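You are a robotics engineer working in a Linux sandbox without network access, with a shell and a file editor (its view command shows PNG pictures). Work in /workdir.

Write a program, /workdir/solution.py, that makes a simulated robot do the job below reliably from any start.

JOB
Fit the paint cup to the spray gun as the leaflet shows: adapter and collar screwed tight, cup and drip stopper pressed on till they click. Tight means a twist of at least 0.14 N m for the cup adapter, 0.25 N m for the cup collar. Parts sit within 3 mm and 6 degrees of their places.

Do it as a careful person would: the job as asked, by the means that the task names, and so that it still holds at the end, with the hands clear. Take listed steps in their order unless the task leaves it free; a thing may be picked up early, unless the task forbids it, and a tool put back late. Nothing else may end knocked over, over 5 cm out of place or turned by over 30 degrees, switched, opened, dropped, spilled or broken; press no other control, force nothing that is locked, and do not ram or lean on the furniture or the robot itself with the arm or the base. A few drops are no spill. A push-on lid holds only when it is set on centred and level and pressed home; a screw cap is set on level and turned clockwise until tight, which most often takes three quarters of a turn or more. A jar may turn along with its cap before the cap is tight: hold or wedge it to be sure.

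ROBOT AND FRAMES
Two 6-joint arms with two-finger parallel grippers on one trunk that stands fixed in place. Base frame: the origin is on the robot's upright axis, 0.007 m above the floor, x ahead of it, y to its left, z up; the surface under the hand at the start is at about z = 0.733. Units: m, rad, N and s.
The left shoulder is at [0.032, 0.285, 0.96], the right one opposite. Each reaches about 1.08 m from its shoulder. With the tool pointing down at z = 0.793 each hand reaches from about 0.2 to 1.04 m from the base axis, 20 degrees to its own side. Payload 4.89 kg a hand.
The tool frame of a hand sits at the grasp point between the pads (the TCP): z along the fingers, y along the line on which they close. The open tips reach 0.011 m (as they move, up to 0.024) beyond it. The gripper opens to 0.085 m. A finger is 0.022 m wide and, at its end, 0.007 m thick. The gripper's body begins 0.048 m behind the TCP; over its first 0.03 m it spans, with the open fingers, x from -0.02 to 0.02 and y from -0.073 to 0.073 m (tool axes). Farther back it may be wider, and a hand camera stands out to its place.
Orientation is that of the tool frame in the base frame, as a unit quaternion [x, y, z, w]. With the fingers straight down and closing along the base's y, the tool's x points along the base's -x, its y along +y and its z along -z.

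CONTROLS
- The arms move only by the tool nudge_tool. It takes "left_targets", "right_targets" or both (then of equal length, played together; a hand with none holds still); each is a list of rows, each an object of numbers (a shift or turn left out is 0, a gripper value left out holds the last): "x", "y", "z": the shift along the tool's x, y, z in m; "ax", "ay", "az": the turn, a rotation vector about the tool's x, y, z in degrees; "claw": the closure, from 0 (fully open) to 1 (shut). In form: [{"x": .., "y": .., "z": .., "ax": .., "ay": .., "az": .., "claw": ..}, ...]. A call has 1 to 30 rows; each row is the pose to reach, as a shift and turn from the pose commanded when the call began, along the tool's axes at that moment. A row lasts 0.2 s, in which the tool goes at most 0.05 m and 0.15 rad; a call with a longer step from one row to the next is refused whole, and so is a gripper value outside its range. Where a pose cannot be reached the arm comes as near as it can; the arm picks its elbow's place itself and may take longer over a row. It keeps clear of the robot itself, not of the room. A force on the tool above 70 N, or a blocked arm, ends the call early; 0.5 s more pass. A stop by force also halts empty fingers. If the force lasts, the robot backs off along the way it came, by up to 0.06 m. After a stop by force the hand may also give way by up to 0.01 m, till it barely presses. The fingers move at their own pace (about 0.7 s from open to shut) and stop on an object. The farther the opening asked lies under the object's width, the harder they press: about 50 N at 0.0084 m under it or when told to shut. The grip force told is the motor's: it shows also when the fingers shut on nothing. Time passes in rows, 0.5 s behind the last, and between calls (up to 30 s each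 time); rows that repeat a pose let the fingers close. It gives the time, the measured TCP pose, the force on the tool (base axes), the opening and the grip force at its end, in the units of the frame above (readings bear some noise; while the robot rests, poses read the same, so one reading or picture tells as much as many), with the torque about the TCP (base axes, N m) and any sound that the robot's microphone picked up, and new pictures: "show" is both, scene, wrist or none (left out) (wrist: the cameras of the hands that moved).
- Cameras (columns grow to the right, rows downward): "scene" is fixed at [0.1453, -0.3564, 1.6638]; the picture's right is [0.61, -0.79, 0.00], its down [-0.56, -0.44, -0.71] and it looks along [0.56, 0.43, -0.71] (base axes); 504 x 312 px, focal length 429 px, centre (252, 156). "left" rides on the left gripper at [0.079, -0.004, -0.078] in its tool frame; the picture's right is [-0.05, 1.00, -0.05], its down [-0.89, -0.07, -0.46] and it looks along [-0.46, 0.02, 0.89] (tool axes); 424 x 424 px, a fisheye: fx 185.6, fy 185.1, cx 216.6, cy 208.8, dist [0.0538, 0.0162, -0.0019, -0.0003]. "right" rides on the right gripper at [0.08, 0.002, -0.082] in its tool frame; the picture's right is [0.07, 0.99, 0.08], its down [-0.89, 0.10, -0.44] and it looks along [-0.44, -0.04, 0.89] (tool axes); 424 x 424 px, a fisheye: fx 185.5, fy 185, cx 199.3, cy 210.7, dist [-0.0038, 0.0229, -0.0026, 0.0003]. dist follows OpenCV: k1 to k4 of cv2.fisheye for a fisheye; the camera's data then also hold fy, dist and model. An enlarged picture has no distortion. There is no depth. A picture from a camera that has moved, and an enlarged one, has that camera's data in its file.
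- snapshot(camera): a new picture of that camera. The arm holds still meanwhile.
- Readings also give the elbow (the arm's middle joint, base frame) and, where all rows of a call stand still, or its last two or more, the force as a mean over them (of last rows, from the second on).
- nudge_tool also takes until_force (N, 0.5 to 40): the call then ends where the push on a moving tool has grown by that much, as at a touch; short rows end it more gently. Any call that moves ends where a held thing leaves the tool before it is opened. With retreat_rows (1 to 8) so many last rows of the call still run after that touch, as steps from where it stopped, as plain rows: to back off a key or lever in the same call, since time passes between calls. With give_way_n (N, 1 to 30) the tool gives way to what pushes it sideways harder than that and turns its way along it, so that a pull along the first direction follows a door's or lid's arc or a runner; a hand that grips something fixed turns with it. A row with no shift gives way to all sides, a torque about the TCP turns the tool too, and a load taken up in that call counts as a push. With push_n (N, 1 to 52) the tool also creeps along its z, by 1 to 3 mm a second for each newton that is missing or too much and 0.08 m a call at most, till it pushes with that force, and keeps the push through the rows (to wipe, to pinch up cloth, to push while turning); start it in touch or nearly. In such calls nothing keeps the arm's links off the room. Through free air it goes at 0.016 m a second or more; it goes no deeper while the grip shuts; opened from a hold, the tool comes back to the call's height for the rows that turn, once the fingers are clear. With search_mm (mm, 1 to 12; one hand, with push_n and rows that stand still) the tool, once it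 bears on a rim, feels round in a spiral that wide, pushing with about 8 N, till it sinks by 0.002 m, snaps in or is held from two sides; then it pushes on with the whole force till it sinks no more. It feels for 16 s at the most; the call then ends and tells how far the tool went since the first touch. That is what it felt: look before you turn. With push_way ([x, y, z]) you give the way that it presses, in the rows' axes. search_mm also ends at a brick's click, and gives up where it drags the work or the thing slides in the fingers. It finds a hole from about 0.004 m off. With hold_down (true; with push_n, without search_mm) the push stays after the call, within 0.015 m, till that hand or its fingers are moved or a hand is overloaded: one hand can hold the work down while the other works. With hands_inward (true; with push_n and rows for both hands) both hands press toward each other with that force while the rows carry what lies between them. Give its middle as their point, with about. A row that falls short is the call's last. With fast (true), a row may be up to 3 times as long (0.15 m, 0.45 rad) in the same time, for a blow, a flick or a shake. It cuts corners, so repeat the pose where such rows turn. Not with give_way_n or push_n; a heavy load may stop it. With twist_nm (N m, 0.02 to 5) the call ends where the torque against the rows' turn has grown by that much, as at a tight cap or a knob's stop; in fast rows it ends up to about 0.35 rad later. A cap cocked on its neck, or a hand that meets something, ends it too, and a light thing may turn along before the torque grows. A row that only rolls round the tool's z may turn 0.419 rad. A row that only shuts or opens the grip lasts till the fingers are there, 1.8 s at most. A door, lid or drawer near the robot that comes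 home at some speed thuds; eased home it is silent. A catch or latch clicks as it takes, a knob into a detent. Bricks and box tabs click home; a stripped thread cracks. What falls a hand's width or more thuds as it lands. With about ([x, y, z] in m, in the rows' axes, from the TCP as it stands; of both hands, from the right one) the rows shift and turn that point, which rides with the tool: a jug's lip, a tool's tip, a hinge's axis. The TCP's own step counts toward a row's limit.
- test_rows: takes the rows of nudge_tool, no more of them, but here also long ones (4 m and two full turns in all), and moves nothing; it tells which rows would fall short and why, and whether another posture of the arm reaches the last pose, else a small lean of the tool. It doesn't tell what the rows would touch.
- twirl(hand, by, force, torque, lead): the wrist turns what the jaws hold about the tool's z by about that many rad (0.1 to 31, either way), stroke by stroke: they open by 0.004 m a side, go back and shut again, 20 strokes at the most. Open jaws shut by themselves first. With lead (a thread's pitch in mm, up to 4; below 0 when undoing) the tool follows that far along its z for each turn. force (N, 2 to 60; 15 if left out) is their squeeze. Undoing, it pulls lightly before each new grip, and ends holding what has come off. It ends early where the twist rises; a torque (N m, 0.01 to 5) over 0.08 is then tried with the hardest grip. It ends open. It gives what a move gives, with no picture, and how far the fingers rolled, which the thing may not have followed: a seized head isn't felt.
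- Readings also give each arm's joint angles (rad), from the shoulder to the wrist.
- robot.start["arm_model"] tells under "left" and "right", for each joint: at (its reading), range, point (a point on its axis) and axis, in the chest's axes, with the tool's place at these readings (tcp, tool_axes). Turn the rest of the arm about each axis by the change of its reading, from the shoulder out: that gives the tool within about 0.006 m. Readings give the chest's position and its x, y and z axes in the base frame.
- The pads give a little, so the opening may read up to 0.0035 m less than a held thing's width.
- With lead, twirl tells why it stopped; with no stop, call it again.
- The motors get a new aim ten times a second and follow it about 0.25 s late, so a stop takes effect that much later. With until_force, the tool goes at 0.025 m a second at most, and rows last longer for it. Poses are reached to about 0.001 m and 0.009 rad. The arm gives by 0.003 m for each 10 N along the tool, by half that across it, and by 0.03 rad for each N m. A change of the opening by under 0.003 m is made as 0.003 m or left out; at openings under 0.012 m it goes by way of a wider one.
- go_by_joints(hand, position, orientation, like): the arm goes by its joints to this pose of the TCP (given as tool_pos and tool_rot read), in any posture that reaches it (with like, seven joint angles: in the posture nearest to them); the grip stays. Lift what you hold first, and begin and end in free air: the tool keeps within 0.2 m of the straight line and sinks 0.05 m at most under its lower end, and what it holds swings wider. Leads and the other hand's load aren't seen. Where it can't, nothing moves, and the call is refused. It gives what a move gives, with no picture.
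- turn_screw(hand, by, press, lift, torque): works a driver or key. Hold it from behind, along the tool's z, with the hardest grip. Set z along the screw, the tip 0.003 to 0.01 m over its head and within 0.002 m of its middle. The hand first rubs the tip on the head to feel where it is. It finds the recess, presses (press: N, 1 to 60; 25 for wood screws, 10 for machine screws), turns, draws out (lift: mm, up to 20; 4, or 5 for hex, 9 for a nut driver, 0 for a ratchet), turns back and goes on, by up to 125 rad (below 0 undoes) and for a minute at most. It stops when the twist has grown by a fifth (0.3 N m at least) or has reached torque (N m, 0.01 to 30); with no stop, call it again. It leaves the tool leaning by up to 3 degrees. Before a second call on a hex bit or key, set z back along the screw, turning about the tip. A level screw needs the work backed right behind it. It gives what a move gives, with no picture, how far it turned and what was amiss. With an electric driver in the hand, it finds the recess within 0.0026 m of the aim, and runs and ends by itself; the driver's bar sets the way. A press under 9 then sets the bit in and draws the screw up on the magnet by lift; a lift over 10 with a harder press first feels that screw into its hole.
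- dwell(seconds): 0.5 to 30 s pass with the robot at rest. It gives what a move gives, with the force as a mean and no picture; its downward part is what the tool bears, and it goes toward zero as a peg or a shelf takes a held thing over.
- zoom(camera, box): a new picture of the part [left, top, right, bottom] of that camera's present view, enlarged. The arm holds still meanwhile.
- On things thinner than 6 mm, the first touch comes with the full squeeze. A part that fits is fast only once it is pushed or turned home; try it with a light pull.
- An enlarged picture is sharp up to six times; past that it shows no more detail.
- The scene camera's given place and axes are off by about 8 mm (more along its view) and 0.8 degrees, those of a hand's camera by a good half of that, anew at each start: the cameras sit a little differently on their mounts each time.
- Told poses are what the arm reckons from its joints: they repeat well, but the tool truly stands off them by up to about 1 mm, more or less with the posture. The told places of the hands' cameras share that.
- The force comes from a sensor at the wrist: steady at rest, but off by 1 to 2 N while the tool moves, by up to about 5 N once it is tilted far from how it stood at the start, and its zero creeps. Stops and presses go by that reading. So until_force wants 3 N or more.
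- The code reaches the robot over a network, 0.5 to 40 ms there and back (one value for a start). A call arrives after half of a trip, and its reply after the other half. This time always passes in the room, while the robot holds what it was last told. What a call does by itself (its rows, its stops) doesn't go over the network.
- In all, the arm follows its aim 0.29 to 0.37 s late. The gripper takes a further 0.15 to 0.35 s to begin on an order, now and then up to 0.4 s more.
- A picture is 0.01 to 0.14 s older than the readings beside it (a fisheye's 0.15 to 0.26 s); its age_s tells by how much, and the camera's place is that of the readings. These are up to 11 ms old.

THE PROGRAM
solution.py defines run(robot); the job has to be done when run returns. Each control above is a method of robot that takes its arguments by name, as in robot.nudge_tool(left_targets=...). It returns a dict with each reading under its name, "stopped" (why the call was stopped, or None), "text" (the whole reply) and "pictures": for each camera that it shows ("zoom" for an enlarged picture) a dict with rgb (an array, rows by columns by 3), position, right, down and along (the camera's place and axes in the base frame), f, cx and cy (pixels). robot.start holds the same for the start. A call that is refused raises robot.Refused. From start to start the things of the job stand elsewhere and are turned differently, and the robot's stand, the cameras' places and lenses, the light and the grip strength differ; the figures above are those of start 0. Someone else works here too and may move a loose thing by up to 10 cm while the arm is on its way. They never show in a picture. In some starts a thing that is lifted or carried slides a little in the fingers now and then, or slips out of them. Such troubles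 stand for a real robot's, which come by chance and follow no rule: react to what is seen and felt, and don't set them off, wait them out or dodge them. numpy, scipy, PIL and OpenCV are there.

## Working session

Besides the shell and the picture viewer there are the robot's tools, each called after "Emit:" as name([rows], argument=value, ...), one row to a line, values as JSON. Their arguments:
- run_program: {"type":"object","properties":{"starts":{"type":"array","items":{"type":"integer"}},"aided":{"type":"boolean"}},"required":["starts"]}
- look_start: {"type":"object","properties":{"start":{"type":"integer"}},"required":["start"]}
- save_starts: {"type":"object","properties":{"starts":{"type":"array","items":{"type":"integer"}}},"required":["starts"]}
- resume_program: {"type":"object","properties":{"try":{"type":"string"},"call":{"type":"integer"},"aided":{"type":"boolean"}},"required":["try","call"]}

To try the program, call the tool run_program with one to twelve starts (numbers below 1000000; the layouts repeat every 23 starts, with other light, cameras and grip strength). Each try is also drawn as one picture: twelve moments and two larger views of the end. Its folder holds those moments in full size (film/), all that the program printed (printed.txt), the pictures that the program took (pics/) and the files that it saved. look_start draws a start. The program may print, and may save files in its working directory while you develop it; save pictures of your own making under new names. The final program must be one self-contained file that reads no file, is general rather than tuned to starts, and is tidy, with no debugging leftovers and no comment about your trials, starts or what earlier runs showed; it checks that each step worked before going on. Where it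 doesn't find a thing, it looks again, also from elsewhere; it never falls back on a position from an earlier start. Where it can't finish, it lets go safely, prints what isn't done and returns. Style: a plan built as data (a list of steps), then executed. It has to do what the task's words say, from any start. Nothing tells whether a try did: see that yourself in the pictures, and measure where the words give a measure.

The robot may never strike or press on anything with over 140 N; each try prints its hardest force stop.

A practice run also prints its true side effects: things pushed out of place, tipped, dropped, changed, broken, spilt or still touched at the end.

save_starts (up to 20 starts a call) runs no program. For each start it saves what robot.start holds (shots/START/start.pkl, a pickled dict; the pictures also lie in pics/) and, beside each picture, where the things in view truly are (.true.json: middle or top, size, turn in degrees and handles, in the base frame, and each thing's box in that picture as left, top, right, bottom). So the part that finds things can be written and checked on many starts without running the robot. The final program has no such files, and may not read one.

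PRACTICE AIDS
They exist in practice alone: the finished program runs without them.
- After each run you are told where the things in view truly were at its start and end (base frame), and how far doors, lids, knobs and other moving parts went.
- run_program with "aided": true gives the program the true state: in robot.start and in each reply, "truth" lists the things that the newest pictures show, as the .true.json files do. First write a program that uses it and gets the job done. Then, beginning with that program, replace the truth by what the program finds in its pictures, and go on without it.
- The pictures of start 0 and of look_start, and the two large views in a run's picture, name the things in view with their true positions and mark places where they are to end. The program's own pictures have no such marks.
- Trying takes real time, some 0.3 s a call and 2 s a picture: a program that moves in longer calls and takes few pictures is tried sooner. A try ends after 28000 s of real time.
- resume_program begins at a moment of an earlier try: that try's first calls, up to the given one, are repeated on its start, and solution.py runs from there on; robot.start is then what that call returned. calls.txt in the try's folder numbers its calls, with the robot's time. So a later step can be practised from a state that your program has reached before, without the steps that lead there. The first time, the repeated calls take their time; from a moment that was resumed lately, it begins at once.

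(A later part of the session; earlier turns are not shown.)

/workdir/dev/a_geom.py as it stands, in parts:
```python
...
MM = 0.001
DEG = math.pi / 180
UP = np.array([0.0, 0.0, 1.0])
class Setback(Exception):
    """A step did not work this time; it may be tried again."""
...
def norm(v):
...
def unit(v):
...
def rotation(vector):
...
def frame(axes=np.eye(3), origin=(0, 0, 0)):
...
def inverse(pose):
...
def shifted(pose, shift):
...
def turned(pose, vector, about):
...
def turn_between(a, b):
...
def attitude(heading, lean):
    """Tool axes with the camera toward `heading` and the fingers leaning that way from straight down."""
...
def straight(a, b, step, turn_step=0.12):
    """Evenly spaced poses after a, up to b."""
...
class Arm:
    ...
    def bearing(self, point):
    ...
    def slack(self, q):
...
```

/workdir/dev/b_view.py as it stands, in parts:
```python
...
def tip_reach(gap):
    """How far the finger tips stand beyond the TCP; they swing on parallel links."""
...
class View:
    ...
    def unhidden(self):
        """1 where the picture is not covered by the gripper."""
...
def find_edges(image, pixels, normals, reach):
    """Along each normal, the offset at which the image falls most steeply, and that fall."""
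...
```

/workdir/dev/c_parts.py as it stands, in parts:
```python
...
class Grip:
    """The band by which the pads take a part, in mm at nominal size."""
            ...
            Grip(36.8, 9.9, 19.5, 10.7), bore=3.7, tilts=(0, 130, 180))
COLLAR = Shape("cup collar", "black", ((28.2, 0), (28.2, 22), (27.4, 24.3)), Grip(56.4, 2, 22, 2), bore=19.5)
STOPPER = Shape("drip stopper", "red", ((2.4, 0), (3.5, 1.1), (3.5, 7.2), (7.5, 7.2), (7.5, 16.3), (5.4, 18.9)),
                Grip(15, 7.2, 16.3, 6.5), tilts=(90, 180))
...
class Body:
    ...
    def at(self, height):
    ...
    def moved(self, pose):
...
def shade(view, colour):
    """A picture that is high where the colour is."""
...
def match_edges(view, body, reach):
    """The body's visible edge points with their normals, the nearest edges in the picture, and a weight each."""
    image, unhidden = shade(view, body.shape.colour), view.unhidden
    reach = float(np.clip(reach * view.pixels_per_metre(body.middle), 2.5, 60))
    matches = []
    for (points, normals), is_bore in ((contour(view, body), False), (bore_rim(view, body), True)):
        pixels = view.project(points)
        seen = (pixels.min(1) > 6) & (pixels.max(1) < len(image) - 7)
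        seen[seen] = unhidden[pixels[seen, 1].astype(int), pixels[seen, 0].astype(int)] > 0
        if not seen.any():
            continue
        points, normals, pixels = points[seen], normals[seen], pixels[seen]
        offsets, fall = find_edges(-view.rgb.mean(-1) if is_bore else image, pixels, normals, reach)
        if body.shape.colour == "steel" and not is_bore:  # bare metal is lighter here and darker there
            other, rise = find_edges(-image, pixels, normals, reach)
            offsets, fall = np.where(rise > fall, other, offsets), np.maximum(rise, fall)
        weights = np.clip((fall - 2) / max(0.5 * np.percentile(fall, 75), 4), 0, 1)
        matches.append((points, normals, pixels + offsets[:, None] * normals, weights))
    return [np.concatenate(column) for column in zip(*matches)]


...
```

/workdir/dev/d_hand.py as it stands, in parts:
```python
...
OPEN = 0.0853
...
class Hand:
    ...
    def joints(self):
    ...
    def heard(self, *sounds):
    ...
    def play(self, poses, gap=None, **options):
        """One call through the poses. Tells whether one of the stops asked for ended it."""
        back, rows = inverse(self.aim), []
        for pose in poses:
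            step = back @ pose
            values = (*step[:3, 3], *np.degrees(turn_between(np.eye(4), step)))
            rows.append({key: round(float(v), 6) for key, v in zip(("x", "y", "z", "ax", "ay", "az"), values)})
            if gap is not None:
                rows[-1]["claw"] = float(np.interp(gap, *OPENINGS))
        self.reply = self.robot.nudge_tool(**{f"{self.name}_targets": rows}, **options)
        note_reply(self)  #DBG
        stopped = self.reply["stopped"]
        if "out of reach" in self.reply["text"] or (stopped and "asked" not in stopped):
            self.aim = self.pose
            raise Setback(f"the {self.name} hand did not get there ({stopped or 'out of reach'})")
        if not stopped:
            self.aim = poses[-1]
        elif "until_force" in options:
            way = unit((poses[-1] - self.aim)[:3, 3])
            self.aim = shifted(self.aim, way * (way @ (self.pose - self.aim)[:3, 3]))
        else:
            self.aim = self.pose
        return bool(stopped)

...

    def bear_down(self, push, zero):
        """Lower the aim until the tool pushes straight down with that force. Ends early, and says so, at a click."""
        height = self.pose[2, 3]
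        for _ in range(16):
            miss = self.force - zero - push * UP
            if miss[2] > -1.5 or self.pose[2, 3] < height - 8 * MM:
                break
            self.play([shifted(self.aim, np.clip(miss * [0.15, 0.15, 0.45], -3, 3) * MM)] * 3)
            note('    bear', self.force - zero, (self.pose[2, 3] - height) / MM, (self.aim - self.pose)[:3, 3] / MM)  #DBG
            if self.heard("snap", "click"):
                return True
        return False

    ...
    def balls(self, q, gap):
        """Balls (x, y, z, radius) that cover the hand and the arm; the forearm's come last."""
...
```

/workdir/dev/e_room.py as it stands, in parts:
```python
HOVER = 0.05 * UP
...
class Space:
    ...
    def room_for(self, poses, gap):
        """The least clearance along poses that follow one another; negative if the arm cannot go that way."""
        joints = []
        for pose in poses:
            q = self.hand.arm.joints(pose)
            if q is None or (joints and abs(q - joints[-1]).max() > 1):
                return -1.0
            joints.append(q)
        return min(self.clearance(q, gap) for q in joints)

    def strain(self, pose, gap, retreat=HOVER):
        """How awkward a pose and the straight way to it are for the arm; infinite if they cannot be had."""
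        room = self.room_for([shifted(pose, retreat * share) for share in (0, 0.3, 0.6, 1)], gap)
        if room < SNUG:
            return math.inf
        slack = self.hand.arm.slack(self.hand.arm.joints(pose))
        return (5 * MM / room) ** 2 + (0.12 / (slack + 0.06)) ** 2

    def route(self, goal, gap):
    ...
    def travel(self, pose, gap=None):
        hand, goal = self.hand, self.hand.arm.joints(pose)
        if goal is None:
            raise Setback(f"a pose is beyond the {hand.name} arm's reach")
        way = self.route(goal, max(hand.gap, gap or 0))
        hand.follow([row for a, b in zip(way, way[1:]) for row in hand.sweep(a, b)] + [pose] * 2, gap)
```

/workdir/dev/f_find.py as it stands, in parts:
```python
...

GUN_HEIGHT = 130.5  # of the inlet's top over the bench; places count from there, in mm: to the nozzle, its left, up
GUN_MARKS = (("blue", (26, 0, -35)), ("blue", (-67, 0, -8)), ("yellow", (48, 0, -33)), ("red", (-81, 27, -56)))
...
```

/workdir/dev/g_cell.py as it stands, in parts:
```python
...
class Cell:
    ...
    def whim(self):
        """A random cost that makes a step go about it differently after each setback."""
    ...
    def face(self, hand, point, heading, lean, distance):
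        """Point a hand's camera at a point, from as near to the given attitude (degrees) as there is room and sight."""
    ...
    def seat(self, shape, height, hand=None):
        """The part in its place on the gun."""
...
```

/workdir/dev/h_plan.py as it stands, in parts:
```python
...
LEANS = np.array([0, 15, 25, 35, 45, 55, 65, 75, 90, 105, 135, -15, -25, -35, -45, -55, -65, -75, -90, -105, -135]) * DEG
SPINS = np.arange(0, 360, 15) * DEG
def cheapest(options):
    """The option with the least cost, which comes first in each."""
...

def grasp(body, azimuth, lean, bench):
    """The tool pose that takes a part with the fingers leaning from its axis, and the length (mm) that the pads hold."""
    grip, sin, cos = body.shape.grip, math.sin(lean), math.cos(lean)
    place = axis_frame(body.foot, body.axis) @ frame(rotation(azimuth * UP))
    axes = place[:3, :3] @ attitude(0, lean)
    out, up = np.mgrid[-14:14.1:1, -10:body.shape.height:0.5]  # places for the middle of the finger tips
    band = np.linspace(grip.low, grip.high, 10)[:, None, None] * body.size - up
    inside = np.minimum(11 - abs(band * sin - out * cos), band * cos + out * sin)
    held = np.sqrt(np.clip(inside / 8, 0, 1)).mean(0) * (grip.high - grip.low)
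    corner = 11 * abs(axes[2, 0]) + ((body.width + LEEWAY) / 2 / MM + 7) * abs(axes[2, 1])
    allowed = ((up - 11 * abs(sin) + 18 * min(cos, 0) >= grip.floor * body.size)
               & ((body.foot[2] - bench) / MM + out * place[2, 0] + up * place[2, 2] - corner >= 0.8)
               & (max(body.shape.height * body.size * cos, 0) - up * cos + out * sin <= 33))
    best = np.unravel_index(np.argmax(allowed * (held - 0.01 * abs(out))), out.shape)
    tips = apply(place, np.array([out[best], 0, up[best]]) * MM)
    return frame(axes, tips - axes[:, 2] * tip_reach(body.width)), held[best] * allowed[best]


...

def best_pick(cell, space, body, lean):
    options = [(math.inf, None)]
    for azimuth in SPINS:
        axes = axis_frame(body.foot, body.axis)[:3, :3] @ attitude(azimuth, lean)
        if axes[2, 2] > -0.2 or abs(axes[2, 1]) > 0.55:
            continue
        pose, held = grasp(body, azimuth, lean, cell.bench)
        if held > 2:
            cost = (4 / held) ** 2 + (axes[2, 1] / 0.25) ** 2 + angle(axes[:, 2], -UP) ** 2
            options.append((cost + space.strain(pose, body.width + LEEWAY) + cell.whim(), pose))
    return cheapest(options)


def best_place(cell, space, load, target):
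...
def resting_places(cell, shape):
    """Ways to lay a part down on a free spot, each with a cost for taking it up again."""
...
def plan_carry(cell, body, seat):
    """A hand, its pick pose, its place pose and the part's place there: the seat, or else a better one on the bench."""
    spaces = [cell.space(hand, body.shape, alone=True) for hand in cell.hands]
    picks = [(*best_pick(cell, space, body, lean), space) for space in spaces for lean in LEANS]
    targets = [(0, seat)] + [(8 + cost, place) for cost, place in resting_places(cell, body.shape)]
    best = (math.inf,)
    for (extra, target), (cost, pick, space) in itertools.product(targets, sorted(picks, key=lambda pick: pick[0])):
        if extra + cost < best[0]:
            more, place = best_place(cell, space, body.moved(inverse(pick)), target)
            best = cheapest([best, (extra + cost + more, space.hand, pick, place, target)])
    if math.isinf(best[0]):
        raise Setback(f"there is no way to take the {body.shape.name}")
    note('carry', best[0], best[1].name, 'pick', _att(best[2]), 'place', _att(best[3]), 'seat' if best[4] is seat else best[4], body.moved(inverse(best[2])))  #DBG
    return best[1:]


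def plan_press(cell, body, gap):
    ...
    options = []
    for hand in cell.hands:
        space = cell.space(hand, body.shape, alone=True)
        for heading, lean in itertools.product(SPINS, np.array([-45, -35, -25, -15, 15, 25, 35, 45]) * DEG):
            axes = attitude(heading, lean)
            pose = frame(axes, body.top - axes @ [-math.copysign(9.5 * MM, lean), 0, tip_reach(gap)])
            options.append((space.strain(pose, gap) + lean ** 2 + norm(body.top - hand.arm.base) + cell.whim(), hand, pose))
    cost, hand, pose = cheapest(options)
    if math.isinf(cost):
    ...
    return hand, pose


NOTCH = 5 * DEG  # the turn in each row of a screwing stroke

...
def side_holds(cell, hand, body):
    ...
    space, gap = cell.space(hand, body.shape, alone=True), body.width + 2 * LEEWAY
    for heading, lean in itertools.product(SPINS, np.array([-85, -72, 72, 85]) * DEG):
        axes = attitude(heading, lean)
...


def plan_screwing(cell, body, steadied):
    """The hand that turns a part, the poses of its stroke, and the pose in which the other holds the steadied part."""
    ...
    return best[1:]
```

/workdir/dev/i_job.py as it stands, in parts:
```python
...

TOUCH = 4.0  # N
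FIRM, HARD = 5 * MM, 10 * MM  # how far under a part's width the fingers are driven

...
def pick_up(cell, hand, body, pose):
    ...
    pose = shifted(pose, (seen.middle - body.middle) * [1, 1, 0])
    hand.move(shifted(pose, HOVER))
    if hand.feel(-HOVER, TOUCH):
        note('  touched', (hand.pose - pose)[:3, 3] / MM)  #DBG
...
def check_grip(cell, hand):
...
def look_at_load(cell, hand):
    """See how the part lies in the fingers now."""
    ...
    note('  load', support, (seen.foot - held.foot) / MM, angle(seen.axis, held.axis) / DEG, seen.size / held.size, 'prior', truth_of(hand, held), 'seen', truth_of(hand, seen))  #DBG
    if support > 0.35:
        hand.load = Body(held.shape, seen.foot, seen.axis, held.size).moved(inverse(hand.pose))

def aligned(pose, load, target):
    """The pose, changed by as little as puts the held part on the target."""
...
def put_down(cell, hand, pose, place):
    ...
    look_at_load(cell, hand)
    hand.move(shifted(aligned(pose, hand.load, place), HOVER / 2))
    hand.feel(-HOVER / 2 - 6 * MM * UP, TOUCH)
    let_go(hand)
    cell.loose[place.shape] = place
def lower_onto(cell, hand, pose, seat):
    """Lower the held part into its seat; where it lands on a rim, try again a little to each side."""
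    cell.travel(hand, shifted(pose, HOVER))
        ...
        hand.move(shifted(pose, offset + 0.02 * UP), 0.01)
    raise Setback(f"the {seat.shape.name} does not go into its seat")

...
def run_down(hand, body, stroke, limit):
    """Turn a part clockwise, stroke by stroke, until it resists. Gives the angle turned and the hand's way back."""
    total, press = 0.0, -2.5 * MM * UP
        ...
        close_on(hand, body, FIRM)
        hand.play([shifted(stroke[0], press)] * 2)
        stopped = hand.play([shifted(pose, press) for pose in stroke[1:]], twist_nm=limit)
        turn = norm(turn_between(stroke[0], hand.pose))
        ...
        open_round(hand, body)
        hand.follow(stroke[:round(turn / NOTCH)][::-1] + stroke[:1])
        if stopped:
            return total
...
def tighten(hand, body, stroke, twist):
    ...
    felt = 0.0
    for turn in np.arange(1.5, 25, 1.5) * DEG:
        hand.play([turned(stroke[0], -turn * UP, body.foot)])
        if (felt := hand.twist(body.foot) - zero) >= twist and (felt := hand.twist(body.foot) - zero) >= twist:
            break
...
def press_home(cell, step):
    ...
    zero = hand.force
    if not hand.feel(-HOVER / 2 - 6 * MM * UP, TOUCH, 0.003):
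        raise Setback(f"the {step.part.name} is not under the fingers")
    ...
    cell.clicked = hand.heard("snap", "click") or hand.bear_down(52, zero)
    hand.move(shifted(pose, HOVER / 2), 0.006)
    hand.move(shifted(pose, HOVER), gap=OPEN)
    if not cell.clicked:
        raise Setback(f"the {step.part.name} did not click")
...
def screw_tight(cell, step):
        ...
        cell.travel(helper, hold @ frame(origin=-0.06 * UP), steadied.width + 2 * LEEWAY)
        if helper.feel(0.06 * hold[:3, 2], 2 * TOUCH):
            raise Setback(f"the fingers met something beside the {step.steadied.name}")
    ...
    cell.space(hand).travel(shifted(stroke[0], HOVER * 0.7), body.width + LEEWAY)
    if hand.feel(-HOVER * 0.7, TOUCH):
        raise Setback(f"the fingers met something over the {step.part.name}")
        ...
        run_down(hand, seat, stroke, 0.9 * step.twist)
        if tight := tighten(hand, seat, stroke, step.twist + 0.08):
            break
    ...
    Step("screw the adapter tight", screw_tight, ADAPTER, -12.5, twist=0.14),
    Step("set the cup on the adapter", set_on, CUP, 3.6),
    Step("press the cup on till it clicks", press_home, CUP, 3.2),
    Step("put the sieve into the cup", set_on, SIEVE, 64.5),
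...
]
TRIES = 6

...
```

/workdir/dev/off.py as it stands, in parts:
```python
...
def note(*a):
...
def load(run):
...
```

```bash
cd /workdir && cat > ed.py <<'E'
def ed(f,*pairs):
    f='/workdir/dev/'+f; s=open(f).read()
    for a,b in zip(pairs[::2],pairs[1::2]):
        if isinstance(a,tuple):
            i=s.index(a[0]); j=s.index(a[1],i) if a[1] else len(s); s=s[:i]+b+s[j:]
        else:
            assert s.count(a)==1,(f,s.count(a),a); s=s.replace(a,b)
    open(f,'w').write(s)
E
python - <<'E'
from ed import ed
ed('f_find.py',"GUN_HEIGHT = 130.5","GUN_HEIGHT = 129.6")
ed('c_parts.py',"Grip(56.4, 2, 22, 2), bore=19.5)","Grip(56.4, 2, 22, 2),\n               bore=19.5, foot_bore=25)",
('''        offsets, fall = find_edges(-view.rgb.mean(-1) if is_bore''','''        weights = np.clip((fall - 2)'''),
'''        image = -view.rgb.mean(-1) if is_bore else shade(view, body.shape.colour)
        offsets, fall = find_edges(image, pixels, normals, reach)
        other, rise = find_edges(-image, pixels, normals, reach)
        rise *= 0.4 if is_bore else {"steel": 1, "white": 0.4}.get(body.shape.colour, 0)  # these show either way round
        offsets, fall = np.where(rise > fall, other, offsets), np.maximum(rise, fall)
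''',"    image, unhidden = shade(view, body.shape.colour), view.unhidden\n","","= unhidden[pixels","= view.unhidden[pixels")
ed('d_hand.py',('''        stopped = self.reply["stopped"]''','''    def bear_down'''),
'''        stopped = self.reply["stopped"] or ""
        if "out of reach" in self.reply["text"]:
            stopped = "out of reach"
        if not stopped:
            self.aim = poses[-1]
        elif "on the row's line" in stopped:
            way = unit((poses[-1] - self.aim)[:3, 3])
            self.aim = shifted(self.aim, way * (way @ (self.pose - self.aim)[:3, 3]))
        else:
            self.aim = self.pose
        expected = "asked" in stopped or "search_mm" in options or ("held thing" in stopped and not self.load)
        if stopped and not expected:
            raise Setback(f"the {self.name} hand did not get there: {stopped.split(';')[0]}")
        return bool(stopped)

    def follow(self, poses, gap=None):
        """Move through free air. There the tool comes to rest at its aim, to within the arm's smallest step."""
        poses = straight(self.aim, poses[0], 0.048, 0.14) + poses[1:] + poses[-1:]
        for first in range(0, len(poses), 30):
            self.play(poses[first:first + 30], gap)
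        if norm((self.pose - self.aim)[:3, 3]) > MM:
            self.play([self.aim] * 2)
        miss, twist = (self.pose - self.aim)[:3, 3], turn_between(self.aim, self.pose)
        self.aim = shifted(self.aim @ frame(rotation(twist - twist.clip(-0.005, 0.005))),
                           miss - miss.clip(-0.4 * MM, 0.4 * MM))
        if norm(miss) > 1.2 * MM: note('    trimmed', miss / MM, twist)  #DBG

    def move(self, pose, step=0.02, gap=None):
        self.follow(straight(self.aim, pose, step), gap)

    def feel(self, pose, force=4.0, step=0.005):
        """Move toward a pose until the tool touches something. Tells whether it did."""
        step = max(step, norm((pose - self.aim)[:3, 3]) / 29)
        return self.play(straight(self.aim, pose, step), until_force=force)

    def search(self):
        """Push lightly down and feel round until the held part sinks or is held from two sides."""
        self.play([self.aim] * 2, push_n=9, search_mm=5, push_way=[float(v) for v in -self.aim[2, :3]])

    def set_gap(self, gap):
        self.play([self.aim] * 2, gap)

''',"self.pose[2, 3] < height - 8 * MM","self.pose[2, 3] < height - 5 * MM","-3, 3) * MM)] * 3)","-3, 3) * MM)] * 2)")
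ed('e_room.py','''        slack = self.hand.arm.slack(self.hand.arm.joints(pose))
        return (5 * MM / room) ** 2 + (0.12 / (slack + 0.06)) ** 2
''','''        q = self.hand.arm.joints(pose)
        return (5 * MM / room) ** 2 + (0.12 / (self.hand.arm.slack(q) + 0.06)) ** 2 + 0.04 * abs(q[5])
''',"+ [pose] * 2, gap)","+ [pose], gap)")
ed('h_plan.py',"def grasp(body, azimuth, lean, bench):","def grasp(body, azimuth, lean, bench, foot_free=True):",
"allowed = ((up - 11 * abs(sin) + 18 * min(cos, 0) >= grip.floor * body.size)","allowed = (((up - 11 * abs(sin) + 18 * min(cos, 0) >= grip.floor * body.size) | (not foot_free))",
("LEANS = ","SPINS"),"LEANS = np.outer([1, -1], [0, 15, 25, 35, 45, 55, 65, 75, 90, 105, 120, 135]).ravel()[1:] * DEG\n",
"def best_pick(cell, space, body, lean):","def best_pick(cell, space, body, lean, foot_free):","grasp(body, azimuth, lean, cell.bench)","grasp(body, azimuth, lean, cell.bench, foot_free)",
('''    picks = [(*best_pick''','''    if math.isinf(best[0]):
        raise Setback(f"there is no way to take'''),'''    best = (math.inf,)
    for detour, targets in ((0, [(0, seat)]), (8, resting_places(cell, body.shape))):
        if best[0] < detour:
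            break
        picks = [(*best_pick(cell, space, body, lean, not detour), space) for space in spaces for lean in LEANS]
        for (extra, target), (cost, pick, space) in itertools.product(targets, sorted(picks, key=lambda pick: pick[0])):
            if detour + extra + cost < best[0]:
                more, place = best_place(cell, space, body.moved(inverse(pick)), target)
                best = cheapest([best, (detour + extra + cost + more, space.hand, pick, place, target)])
''',
"np.array([-45, -35, -25, -15, 15, 25, 35, 45])","np.array([-80, -65, -50, 50, 65, 80])",
"space.strain(pose, gap) + lean ** 2 + norm(body.top - hand.arm.base) + cell.whim(), hand, pose))","cost + space.strain(pose, gap) + cell.whim(), hand, pose))",
"            options.append((cost + space.strain(pose, gap) + cell","            cost = 3 * math.cos(lean) ** 2 + norm((pose - hand.pose)[:3, 3]) + 0.1 * norm(turn_between(hand.pose, pose))\n            options.append((cost + space.strain(pose, gap) + cell",
"NOTCH = 5 * DEG","NOTCH = 6 * DEG",
('''    for heading, lean in itertools.product(SPINS, np.array([-85''','''def plan_screwing'''),'''    for heading, lean in itertools.product(hand.arm.bearing(body.foot) + SPINS, np.array([-85, -69, 69, 85]) * DEG):
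        axes = attitude(heading, lean)
        for depth in (8, 5, 3, 1, -1):  # of the finger tips past the part's axis, in mm
            pose = frame(axes, body.at(body.shape.grip.low + 6) - axes[:, 2] * (tip_reach(body.width) - depth * MM))
            if math.isfinite(cost := space.strain(pose, gap, -0.06 * axes[:, 2])):
                yield cost + 8 - depth, pose, hand.balls(hand.arm.joints(pose), body.width)
                break


''')
ed('i_job.py',"TOUCH = 4.0  # N\n","",
'''    hand.move(shifted(pose, HOVER))
    if hand.feel(-HOVER, TOUCH):''','''    if hand.feel(pose):''',
"    if support > 0.35:\n","    if support > 0.4 and max(norm(seen.foot - held.foot), norm(seen.top - held.top)) > 1.5 * MM:\n",
'''    hand.move(shifted(aligned(pose, hand.load, place), HOVER / 2))
    hand.feel(-HOVER / 2 - 6 * MM * UP, TOUCH)
''','''    pose = aligned(pose, hand.load, place)
    hand.move(shifted(pose, HOVER / 2))
    hand.feel(shifted(pose, -6 * MM * UP))
''',
('''    """Lower the held part into its seat''','''    raise Setback(f"the {seat.shape.name} does not go'''),'''    """Lower the held part into its seat, feeling round for the way in wherever it lands on a rim."""
    cell.travel(hand, shifted(pose, HOVER))
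    cell.clicked = False
    for _ in range(2):
        look_at_load(cell, hand)
        pose = aligned(pose, hand.load, seat)
        hand.move(shifted(pose, HOVER / 2))
        touched = hand.feel(shifted(pose, -8 * MM * UP), step=0.003)
        note('  touch', touched, (hand.load.moved(hand.pose).foot - seat.foot) / MM)  #DBG
        for searches in range(5 if touched else 0):
            if searches:
                hand.search()
            cell.clicked |= hand.heard("snap", "click")
            check_grip(cell, hand)
            note('  at', (hand.load.moved(hand.pose).foot - seat.foot) / MM, 'proud', (hand.load.moved(hand.pose).foot - seat.foot)[2] / MM)  #DBG
            if (hand.load.moved(hand.pose).foot - seat.foot)[2] < (2.5 if searches else 1.5) * MM:
                return
        hand.move(shifted(pose, HOVER / 2), 0.01)
''',
'''        hand.play([shifted(stroke[0], press)] * 2)
''','''        hand.play([shifted(stroke[0], press)])
''',
"        hand.follow(stroke[:round(turn / NOTCH)][::-1] + stroke[:1])\n","        hand.play(stroke[:round(turn / NOTCH) + 1:2][::-1] + stroke[:1], fast=True)\n",
"Gives the angle turned and the hand's way back.","Gives the angle turned.",
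"np.arange(1.5, 25, 1.5)","np.arange(2.5, 36, 2.5)",
"        if (felt := hand.twist(body.foot) - zero) >= twist and (felt := hand.twist(body.foot) - zero) >= twist:","        if (felt := hand.twist(body.foot) - zero) >= twist:",
'''    if not hand.feel(-HOVER / 2 - 6 * MM * UP, TOUCH, 0.003):''','''    if not hand.feel(shifted(pose, -6 * MM * UP), step=0.003):''',
'''    hand.move(shifted(pose, HOVER / 2), 0.006)
    hand.move(shifted(pose, HOVER), gap=OPEN)
''','''    hand.move(shifted(pose, HOVER / 2), 0.006)
    cell.face(hand, seat.middle, 180, -20, 0.2)
''',
"helper.feel(0.06 * hold[:3, 2], 2 * TOUCH)","helper.feel(hold, 8)",
"hand.feel(-HOVER * 0.7, TOUCH)","hand.feel(stroke[0])",
"step.twist + 0.08)","1.3 * step.twist + 0.035)",
"-11.8)","-10.3)","-7.3)","-6.3)","-12.5,","-11.0,","CUP, 3.6","CUP, 5.8","CUP, 3.2","CUP, 5.0","64.5","66.0","79.8","81.8","74.0","75.9","67.8","69.3","104.1","105.8","102.5","104.2","TRIES = 6","TRIES = 7")
E
./build.sh dev; python tmp/plan.py 3 10 | cut -c1-190 | grep -e colla -e stopp -e press
```

```text
1708 solution.py
Traceback (most recent call last):
  File "/workdir/tmp/plan.py", line 11, in <module>
    VERB[0]=False; cell=mkcell(s); VERB[0]=True; print('==',s,cell.gun[:3,3],cell.size)
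                        ~~~~~~^^^
  File "/workdir/tmp/plan.py", line 8, in mkcell
    cell.measure_inlet=mi; look_round(cell,None); return cell
                           ~~~~~~~~~~^^^^^^^^^^^
  File "/workdir/dev/i_job.py", line 166, in look_round
    gun[:3, 3] = find_inlet(views, gun[:3, 3], cell.size)[0].top
                 ~~~~~~~~~~^^^^^^^^^^^^^^^^^^^^^^^^^^^^^^
  File "/workdir/dev/f_find.py", line 97, in find_inlet
    return fit(inlet, views, freedoms(shifts=2 * MM * np.eye(3), growth=0.03), (MM, 0.6 * MM, 0.4 * MM))
  File "/workdir/dev/c_parts.py", line 194, in fit
    matches = [(view, *match) for view in views if (match := match_edges(view, body, reach))]
                                                             ~~~~~~~~~~~^^^^^^^^^^^^^^^^^^^
  File "/workdir/dev/c_parts.py", line 162, in match_edges
    seen = (pixels.min(1) > 6) & (pixels.max(1) < len(image) - 7)
                                                      ^^^^^
UnboundLocalError: cannot access local variable 'image' where it is not associated with a value
```

```bash
cd /workdir && ls && cat build.sh && wc -l dev/*.py && grep -n "len(image)" dev/c_parts.py
```

```text
__pycache__
build.sh
dev
ed.py
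mkexp.sh
mont.py
old
pics
runs
shots
show.py
solution.py
start0
tmp
vw.py
#!/bin/sh
# build.sh dev | final
cd /workdir
if [ "$1" = final ]; then cat dev/[a-m]_*.py | grep -v '#DBG' > solution.py; else cat dev/[a-m]_*.py dev/x_log.py $2 > solution.py; fi
python -m py_compile solution.py && wc -l solution.py
  162 dev/a_geom.py
  279 dev/b_view.py
   64 dev/base.py
  217 dev/c_parts.py
  163 dev/d_hand.py
   75 dev/e_room.py
  126 dev/f_find.py
  175 dev/g_cell.py
  154 dev/h_plan.py
  308 dev/i_job.py
   55 dev/off.py
   60 dev/x_collect.py
   49 dev/x_exp.py
   49 dev/x_log.py
 1936 total
162:        seen = (pixels.min(1) > 6) & (pixels.max(1) < len(image) - 7)
```

```bash
cd /workdir && cat dev/a_geom.py dev/b_view.py
```

```text
import functools
import itertools
import math
from dataclasses import dataclass

import cv2
import numpy as np
from scipy.optimize import least_squares
from scipy.spatial import cKDTree
from scipy.spatial.distance import cdist
from scipy.spatial.transform import Rotation

MM = 0.001
DEG = math.pi / 180
UP = np.array([0.0, 0.0, 1.0])


class Setback(Exception):
    """A step did not work this time; it may be tried again."""


# ---------------------------------------------------------------- geometry

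def norm(v):
    return np.linalg.norm(v, axis=-1)


def unit(v):
    v = np.asarray(v, float)
    return v / (norm(v)[..., None] + 1e-12)


def level(heading):
    return np.array([math.cos(heading), math.sin(heading), 0.0])


def angle(a, b):
    return math.acos(np.clip(unit(a) @ unit(b), -1, 1))


def rotation(vector):
    return Rotation.from_rotvec(vector).as_matrix()


def frame(axes=np.eye(3), origin=(0, 0, 0)):
    pose = np.eye(4)
    pose[:3, :3], pose[:3, 3] = axes, origin
    return pose


def inverse(pose):
    return frame(pose[:3, :3].T, -pose[:3, :3].T @ pose[:3, 3])


def apply(pose, points):
    return np.asarray(points) @ pose[:3, :3].T + pose[:3, 3]


def shifted(pose, shift):
    return frame(pose[:3, :3], pose[:3, 3] + shift)


def turned(pose, vector, about):
    turn = rotation(vector)
    return frame(turn, about - turn @ about) @ pose


def turn_between(a, b):
    return Rotation.from_matrix(a[:3, :3].T @ b[:3, :3]).as_rotvec()


def axis_frame(origin, axis):
    """A frame with z along the axis and y level."""
    z = unit(axis)
    y = unit(np.cross(UP, z)) if abs(z[2]) < 0.98 else unit(np.cross(z, [1.0, 0, 0]))
    return frame(np.column_stack([np.cross(y, z), y, z]), origin)


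def attitude(heading, lean):
    """Tool axes with the camera toward `heading` and the fingers leaning that way from straight down."""
    out = level(heading)
    x, z = math.cos(lean) * out + math.sin(lean) * UP, math.sin(lean) * out - math.cos(lean) * UP
    return np.column_stack([x, np.cross(z, x), z])


def straight(a, b, step, turn_step=0.12):
    """Evenly spaced poses after a, up to b."""
    turn, shift = turn_between(a, b), b[:3, 3] - a[:3, 3]
    count = max(1, math.ceil(norm(shift) / step), math.ceil(norm(turn) / turn_step))
    return [frame(a[:3, :3] @ rotation(turn * t), a[:3, 3] + shift * t) for t in np.arange(1, count + 1) / count]


def meeting_point(origins, ways):
    """The point nearest to all rays."""
    across = np.eye(3) - ways[:, :, None] * ways[:, None, :]
    return np.linalg.lstsq(across.sum(0), np.einsum("nij,nj->i", across, origins), rcond=None)[0]


class Arm:
    """Closed-form kinematics of one arm, with the elbow up and the wrist as at the start."""

    def __init__(self, start, name):
        model = start["arm_model"][name]
        point, axis = np.array(model["point"]), np.array(model["axis"])
        self.side = 1 if name == "left" else -1
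        self.base = point[0] + start["chest position"]
        self.upper = norm(np.cross(point[3] - point[1], axis[1]))
        self.fore = norm(np.cross(point[4] - point[3], axis[1]))
        self.offset = (point[5] - point[0]) @ axis[1]
        self.link = abs((point[6] - point[5]) @ axis[5])
        self.tool = abs((model["tcp"] - point[5]) @ axis[6])
        self.low, self.high = np.array(model["range"])[[0, 1, 3, 4, 5, 6]].T + [[0.04], [-0.04]]
        self.low[2], self.low[4], self.high[4] = 0.2, 0.4, math.pi - 0.4  # clear of singular postures

    def bearing(self, point):
        return math.atan2(point[1] - self.base[1], point[0] - self.base[0])

    def chain(self, q):
        """The tool's pose, and the corners of the arm from the elbow to the wrist."""
        out = level(-self.side * q[0])
        across = np.array([-out[1], out[0], 0])
        elbow = self.base + self.upper * (math.sin(q[1]) * out + math.cos(q[1]) * UP)
        first = elbow + self.fore * (math.sin(q[1] + q[2]) * out + math.cos(q[1] + q[2]) * UP)
        second = first + self.offset * across
        pitch = q[1] + q[2] - q[3]
        link = math.cos(pitch) * out - math.sin(pitch) * UP
        under = -math.sin(pitch) * out - math.cos(pitch) * UP
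        wrist = second + self.link * link
        z = math.sin(q[4]) * under - self.side * math.cos(q[4]) * across
        aside = math.sin(q[4]) * across + self.side * math.cos(q[4]) * under
        cos, sin = math.cos(q[5]), -self.side * math.sin(q[5])
        axes = np.column_stack([sin * aside - cos * link, cos * aside + sin * link, z])
        return frame(axes, wrist + self.tool * z), np.array([elbow, first, second, wrist])

    def joints(self, pose):
        """The joint angles for a tool pose, or None if it is out of reach."""
        x, z = pose[:3, 0], pose[:3, 2]
        wrist = pose[:3, 3] - self.tool * z - self.base
        radius = math.hypot(wrist[0], wrist[1])
        if radius < 0.25:
            return None
        heading = math.atan2(wrist[1], wrist[0]) - math.asin(self.offset / radius)
        out = level(heading)
        across = np.array([-out[1], out[0], 0])
        bend = math.acos(max(-1, min(1, -self.side * (z @ across))))
        pitch = math.atan2(-z @ out, -z[2])
        link = math.cos(pitch) * out - math.sin(pitch) * UP
        under = -math.sin(pitch) * out - math.cos(pitch) * UP
        first = wrist - self.link * link
        far, high = first @ out, first[2]
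        cos = (far ** 2 + high ** 2 - self.upper ** 2 - self.fore ** 2) / (2 * self.upper * self.fore)
        if abs(cos) > 1:
            return None
        elbow = math.acos(cos)
        lift = math.atan2(far, high) - math.atan2(self.fore * math.sin(elbow), self.upper + self.fore * cos)
        aside = math.sin(bend) * across + self.side * math.cos(bend) * under
        roll = -self.side * math.atan2(x @ aside, -x @ link)
        q = np.array([-self.side * heading, lift, elbow, lift + elbow - pitch, bend, roll])
        return q if self.slack(q) >= 0 else None

    def slack(self, q):
        return min((q - self.low).min(), (self.high - q).min())


# ---------------------------------------------------------------- pictures

def tip_reach(gap):
    """How far the finger tips stand beyond the TCP; they swing on parallel links."""
    return math.sqrt(0.05715 ** 2 - (gap / 2 - 0.005) ** 2) - 0.0329


def gripper_blocks(gap):
    """Corner points of convex blocks that cover the gripper, in the tool frame."""
    tip, half = tip_reach(gap), gap / 2
    outlines = [(0.011, [(y, z) for y in (half, half + 0.0075) for z in (tip - 0.002, tip - 0.038)]),
                (0.007, [(half, tip), (half + 0.008, tip), (half + 0.015, tip - 0.016), (half + 0.02, tip - 0.04),
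                         (half, tip - 0.04)]),
                (0.02, [(half + 0.002, tip - 0.04), (half + 0.034, tip - 0.04), (0.075, -0.07), (0.007, -0.09)])]
    blocks = [np.array([(x, side * y, z) for y, z in outline for x in (-width, width)])
              for width, outline in outlines for side in (-1, 1)]
    body = [(x * s, y, z) for x, z in ((0.018, -0.052), (0.038, -0.074), (0.038, -0.09)) for s in (-1, 1)
            for y in (-0.04, 0.04)]
    return blocks + [np.array(body)]


def sample(image, pixels):
    pixels = np.asarray(pixels, np.float32)
    return cv2.remap(image, pixels[..., 0], pixels[..., 1], cv2.INTER_LINEAR)


def fill_hull(mask, pixels, value):
    hull = cv2.convexHull(np.round(np.clip(pixels, -5000, 5000) * 8).astype(np.int32))
    cv2.fillConvexPoly(mask, hull, value, shift=3)


def grow(mask, pixels):
    """Widen a mask, or narrow it if `pixels` is negative."""
    disc = cv2.getStructuringElement(cv2.MORPH_ELLIPSE, (2 * abs(int(pixels)) + 1,) * 2)
    return (cv2.dilate if pixels > 0 else cv2.erode)(mask.astype(np.uint8), disc) > 0


def filled(mask):
    mask = mask.astype(np.uint8)
    return cv2.drawContours(mask, cv2.findContours(mask, cv2.RETR_EXTERNAL, cv2.CHAIN_APPROX_SIMPLE)[0], -1, 1, -1)


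def told_pose(picture):
    axes = np.column_stack([picture["right"], picture["down"], picture["along"]])
    return frame(Rotation.from_matrix(axes).as_matrix(), picture["position"])


class Camera:
    """A hand's fisheye camera: its lens, its told mount and the correction found for that mount."""

    def __init__(self, picture, tool):
        self.focal = np.array([picture["f"], picture["fy"]])
        self.centre = np.array([picture["cx"], picture["cy"]])
        self.dist = picture["dist"]
        self.size = picture["rgb"].shape[0]
        self.told_mount = inverse(tool) @ told_pose(picture)
        self.correction = np.eye(4)
        self.bench_colour, self.calibrated = None, False

    @property
    def mount(self):
        return self.told_mount @ self.correction

    def box(self, point, radius):
        """The box in the fisheye picture round a ball given in the tool frame."""
        point = apply(inverse(self.mount), point)
        off = math.atan2(norm(point[:2]), point[2])
        bent = off * (1 + sum(k * off ** (2 * i + 2) for i, k in enumerate(self.dist)))
        half = max(self.size / 14, self.focal[0] * math.atan2(radius, norm(point)))
        middle = np.clip(self.centre + self.focal * bent * unit(point[:2]), half, self.size - half)
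        return [float(v) for v in (*(middle - half), *(middle + half))]


class View:
    """An enlarged, distortion-free picture from a hand's camera."""

    def __init__(self, picture, camera, gap, distance):
        self.camera, self.gap, self.distance, self.told = camera, gap, distance, told_pose(picture)
        self.focal, self.centre = picture["f"], np.array([picture["cx"], picture["cy"]]) - 0.5
        self.rgb = cv2.GaussianBlur(np.asarray(picture["rgb"], np.float32), (0, 0), 0.8)
        self.tool = self.told @ inverse(camera.told_mount)

    @property
    def pose(self):
        return self.told @ self.camera.correction

    @property
    def eye(self):
        return self.pose[:3, 3]

    def project(self, points):
        local = apply(inverse(self.pose), points)
        return self.centre + self.focal * local[..., :2] / np.maximum(local[..., 2:], 0.002)

    def rays(self, pixels):
        flat = (np.asarray(pixels, float) - self.centre) / self.focal
        return unit(np.concatenate([flat, np.ones_like(flat[..., :1])], -1) @ self.pose[:3, :3].T)

    def at_height(self, pixels, height):
        ways = self.rays(pixels)
        return self.eye + ways * (height - self.eye[2]) / np.minimum(ways[..., 2:], -0.01)

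    def pixels_per_metre(self, point):
        return self.focal / max(apply(inverse(self.pose), point)[2], 0.01)

    def unhidden(self):
        """1 where the picture is not covered by the gripper."""
        mask = np.zeros(self.rgb.shape[:2], np.uint8)
        for block in gripper_blocks(self.gap):
            fill_hull(mask, self.project(apply(self.tool, block)), 1)
        return (~grow(mask, 5)).astype(np.float32)

    def colours(self):
        """A mask for each colour that matters, judged against the bench's grey."""
        rgb = self.rgb / self.camera.bench_colour
        rgb /= min(np.percentile(np.r_[rgb[rgb > 0.75], 1], 30), 1.2)
        red, green, blue = np.moveaxis(rgb, -1, 0)
        grey = rgb.mean(-1)
        plain = np.ptp(rgb, axis=-1) < 0.2 * grey + 0.06
        gaps = min(round(3 * MM * self.focal / self.distance), 20)
        masks = {"yellow": (np.minimum(red, green) > 1.8 * blue + 0.05) & (green > 0.65 * red),
                 "red": red > 1.9 * np.maximum(green, blue) + 0.05,
                 "green": green > 1.2 * np.maximum(red, blue) + 0.015,
                 "blue": blue > 1.5 * np.maximum(red, green) + 0.05,
                 "white": plain & (grey > 1.25),
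                 "black": plain & (grey < 0.45),
                 "steel": grow(grow(plain & ((grey < 0.62) | (grey > 1.4)), gaps), -gaps)}
        masks = {name: filled(mask) for name, mask in masks.items()}
        masks["bench"] = plain & (grey > 0.55) & (grey < 1.3)
        masks["bare"] = masks["bench"] & (grey < 1.17)
        return {name: mask.astype(np.float32) for name, mask in masks.items()}

    def from_above(self, grid):
        """The picture laid onto a grid of points, and where that is valid."""
        pixels = self.project(grid)
        return sample(self.rgb, pixels), sample(self.unhidden, pixels) > 0.99


def plane_grid(middle, half_sides, step):
    x, y = (np.arange(-half, half, step) for half in half_sides)
    return middle + np.stack([*np.meshgrid(x, y), np.zeros((len(y), len(x)))], -1)


# ---------------------------------------------------------------- calibration

def bench_texture(view, grid):
    """The scuffs of the bare bench as seen from above, and where the bench is bare."""
    rgb, valid = view.from_above(grid)
    log = np.log(cv2.GaussianBlur(rgb, (0, 0), 1.3) + 5)
    log -= np.median(log[valid], axis=0)
    grey = log.mean(-1)
    bare = grow(valid & (abs(grey) < 0.4) & (np.ptp(log, axis=-1) < 0.25), -8).astype(np.float32)
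    smooth = cv2.GaussianBlur(grey * bare, (0, 0), 6) / (cv2.GaussianBlur(bare, (0, 0), 6) + 1e-3)
    return (grey - smooth) * bare, bare


def peak_offset(before, at, after):
    return 0.5 * (after - before) / np.maximum(2 * at - before - after, 1e-9)


def track_marks(views, spot, search):
    """Pixels (mark, view, 2) of the bench's marks round a spot; NaN where a mark was not found."""
    half = 22
    grid = plane_grid(spot, (0.16, 0.16), 0.6 * MM)
    maps = [bench_texture(view, grid) for view in views]
    tracks = []
    for first in range(0, len(views), 2):
        texture, bare = maps[first]
        allowed = np.zeros(bare.shape, np.uint8)
        edge = half + search + 1
        allowed[edge:-edge, edge:-edge] = grow(bare, -half)[edge:-edge, edge:-edge]
        corners = cv2.goodFeaturesToTrack(texture, 40, 0.01, 18, mask=allowed, blockSize=21)
        for x, y in [] if corners is None else corners[:, 0].astype(int):
            patch = texture[y - half:y + half + 1, x - half:x + half + 1]
            track = np.full((len(views), 2), np.nan)
            for i, (other, other_bare) in enumerate(maps):
                score = cv2.matchTemplate(other[y - edge + 1:y + edge, x - edge + 1:x + edge], patch,
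                                          cv2.TM_CCOEFF_NORMED)
                _, best, _, (u, v) = cv2.minMaxLoc(score)
                if best > 0.65 and 0 < min(u, v) and max(u, v) < 2 * search and other_bare[y, x]:
                    fine = [peak_offset(*score[v, u - 1:u + 2]), peak_offset(*score[v - 1:v + 2, u]), 0]
                    track[i] = views[i].project(grid[y + v - search, x + u - search] + 0.6 * MM * np.array(fine))
            if np.isfinite(track[:, 0]).sum() >= 3:
                tracks.append(track)
    return np.array(tracks)


def find_edges(image, pixels, normals, reach):
    """Along each normal, the offset at which the image falls most steeply, and that fall."""
    stride = max(1.0, reach / 12)
    offsets = stride * np.arange(-math.ceil(reach / stride) - 2, math.ceil(reach / stride) + 3)
    along = normals[:, ::-1] * [1, -1]
    lines = np.mean([sample(image, (pixels + k * along)[:, None] + normals[:, None] * offsets[:, None])
                     for k in (-1.5, 0, 1.5)], axis=0)
    fall = lines[:, :-2] - lines[:, 2:]
    best = 1 + np.argmax(fall[:, 1:-1] * (1 - 0.5 * (offsets[2:-2] / offsets[-1]) ** 2), axis=1)
    before, at, after = (fall[np.arange(len(best)), best + k] for k in (-1, 0, 1))
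    return offsets[best + 1] + stride * np.clip(peak_offset(before, at, after), -1, 1), at


def image_normals(view, points, tangents):
    along = unit(view.project(points + 0.2 * MM * tangents) - view.project(points))
    return along[:, ::-1] * [1, -1]


def pad_edges(view, side):
    """Points on the edges of one open finger's pad (base frame), with the pixels and normals where they show."""
    tip, face = tip_reach(view.gap), view.gap / 2
    rows = [((x, face, tip), (1, 0, 0), (0, 0, 1)) for x in np.linspace(-0.006, 0.006, 12)]
    for z in tip - np.linspace(0.008, 0.032, 10):  # a point, the edge's way, and the way to its brighter side
        rows += [((-0.011, face, z), (0, 0, 1), (-1, 0, 0)), ((0.011, face + 0.00145, z), (0, 0, 1), (0, 1, 0))]
    points, tangents, brighter = np.moveaxis(np.array(rows) * [1, side, 1] @ view.tool[:3, :3].T, 1, 0)
    points = points + view.tool[:3, 3]
    normals = image_normals(view, points, tangents)
    normals *= np.sign(((view.project(points + MM * brighter) - view.project(points)) * normals).sum(1))[:, None]
    grey = view.rgb.mean(-1)
    log = np.log(cv2.GaussianBlur(grey, (0, 0), 1.5) + 4)
    shifts = np.mgrid[-14:14:0.7, -14:14:0.7, -30:30:1.5].reshape(3, -1).T * MM @ view.pose[:3, :3].T
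    scores = []
    for some in np.array_split(shifts, 8):
        pixels = view.project(points + some[:, None])
        dark, bright = sample(log, pixels - 3 * normals), sample(log, pixels + 3 * normals)
        scores.append((np.clip(bright - dark, -0.6, 0.6) * (np.minimum(dark, bright) > 1.3)).mean(1))
    return points, normals, shifts, np.concatenate(scores)


def measure_pads(view):
    """Find both pads in a view of the open fingers: their edge points, with pixels and normals."""
    sides = [pad_edges(view, side) for side in (-1, 1)]
    points, normals = (np.concatenate([side[i] for side in sides]) for i in (0, 1))
    score = (sides[0][3] + sides[1][3]) / 2
    pixels = view.project(points + sides[0][2][np.argmax(score)])
    offsets, fall = find_edges(-view.rgb.mean(-1), pixels, normals, 4)
    note('   pad score', score.max(), (fall > 4).mean())  #DBG
    return [a[fall > 4] for a in (points, pixels + offsets[:, None] * normals, normals)]


def calibrate(camera, views, pad_views, spot):
    """Correct the camera's mount so that it sees the pads in place and all views agree on the bench's marks.

    Gives the bench's height."""
    spot, guess = np.array(spot), np.zeros(6)
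    camera.bench_colour = np.median([view.rgb for view in views], axis=(0, 1, 2))
    pads = [(view, *measure_pads(view)) for view in pad_views]

    def pad_misses(values):
        camera.correction = frame(rotation(values[:3] * 0.006), values[3:] * 0.006)
        misses = [((view.project(points) - pixels) * normals).sum(1) for view, points, pixels, normals in pads]
        return np.r_[np.concatenate(misses) / 0.25, values]

    guess = least_squares(pad_misses, guess, loss="soft_l1").x
    note('   pads', (guess[:3]*.006/DEG).round(2), (guess[3:]*6).round(2), np.median(abs(pad_misses(guess)))*.25)  #DBG
    for search in (40, 8):
        tracks = track_marks(views, spot, search)
        if len(tracks) < 8:
            raise Setback("too few marks on the bench to calibrate a camera")
        found = np.isfinite(tracks[..., 0])
        tracks = np.nan_to_num(tracks)

        def intersect():
            eyes = np.array([view.eye for view in views])
            ways = np.stack([view.rays(tracks[:, i]) for i, view in enumerate(views)], 1)
            across = (np.eye(3) - ways[..., None] * ways[..., None, :]) * found[..., None, None]
            marks = np.linalg.solve(across.sum(1), (across @ eyes[..., None]).sum(1))[..., 0]
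            return marks, (across @ unit(marks[:, None] - eyes)[..., None])[..., 0] / 0.0015

        guess = least_squares(lambda v: np.r_[pad_misses(v), intersect()[1][found].ravel()], guess, loss="soft_l1").x
        pad_misses(guess)
        marks, misses = intersect()
        good = norm(misses).max(1) < 2.5
        if good.sum() < 6:
            raise Setback("the views of the bench do not agree")
        spot[2] = np.median(marks[good, 2])
        note('   cal', len(tracks), good.sum(), found.sum(0), 'med', round(np.median(norm(misses)[found])*.5,3), (guess[:3]*.006/DEG).round(2), (guess[3:]*6).round(2), 'z', spot[2].round(5), np.std(marks[good,2]).round(5), np.median(abs(pad_misses(guess)))*.25)  #DBG
    return spot[2]
```

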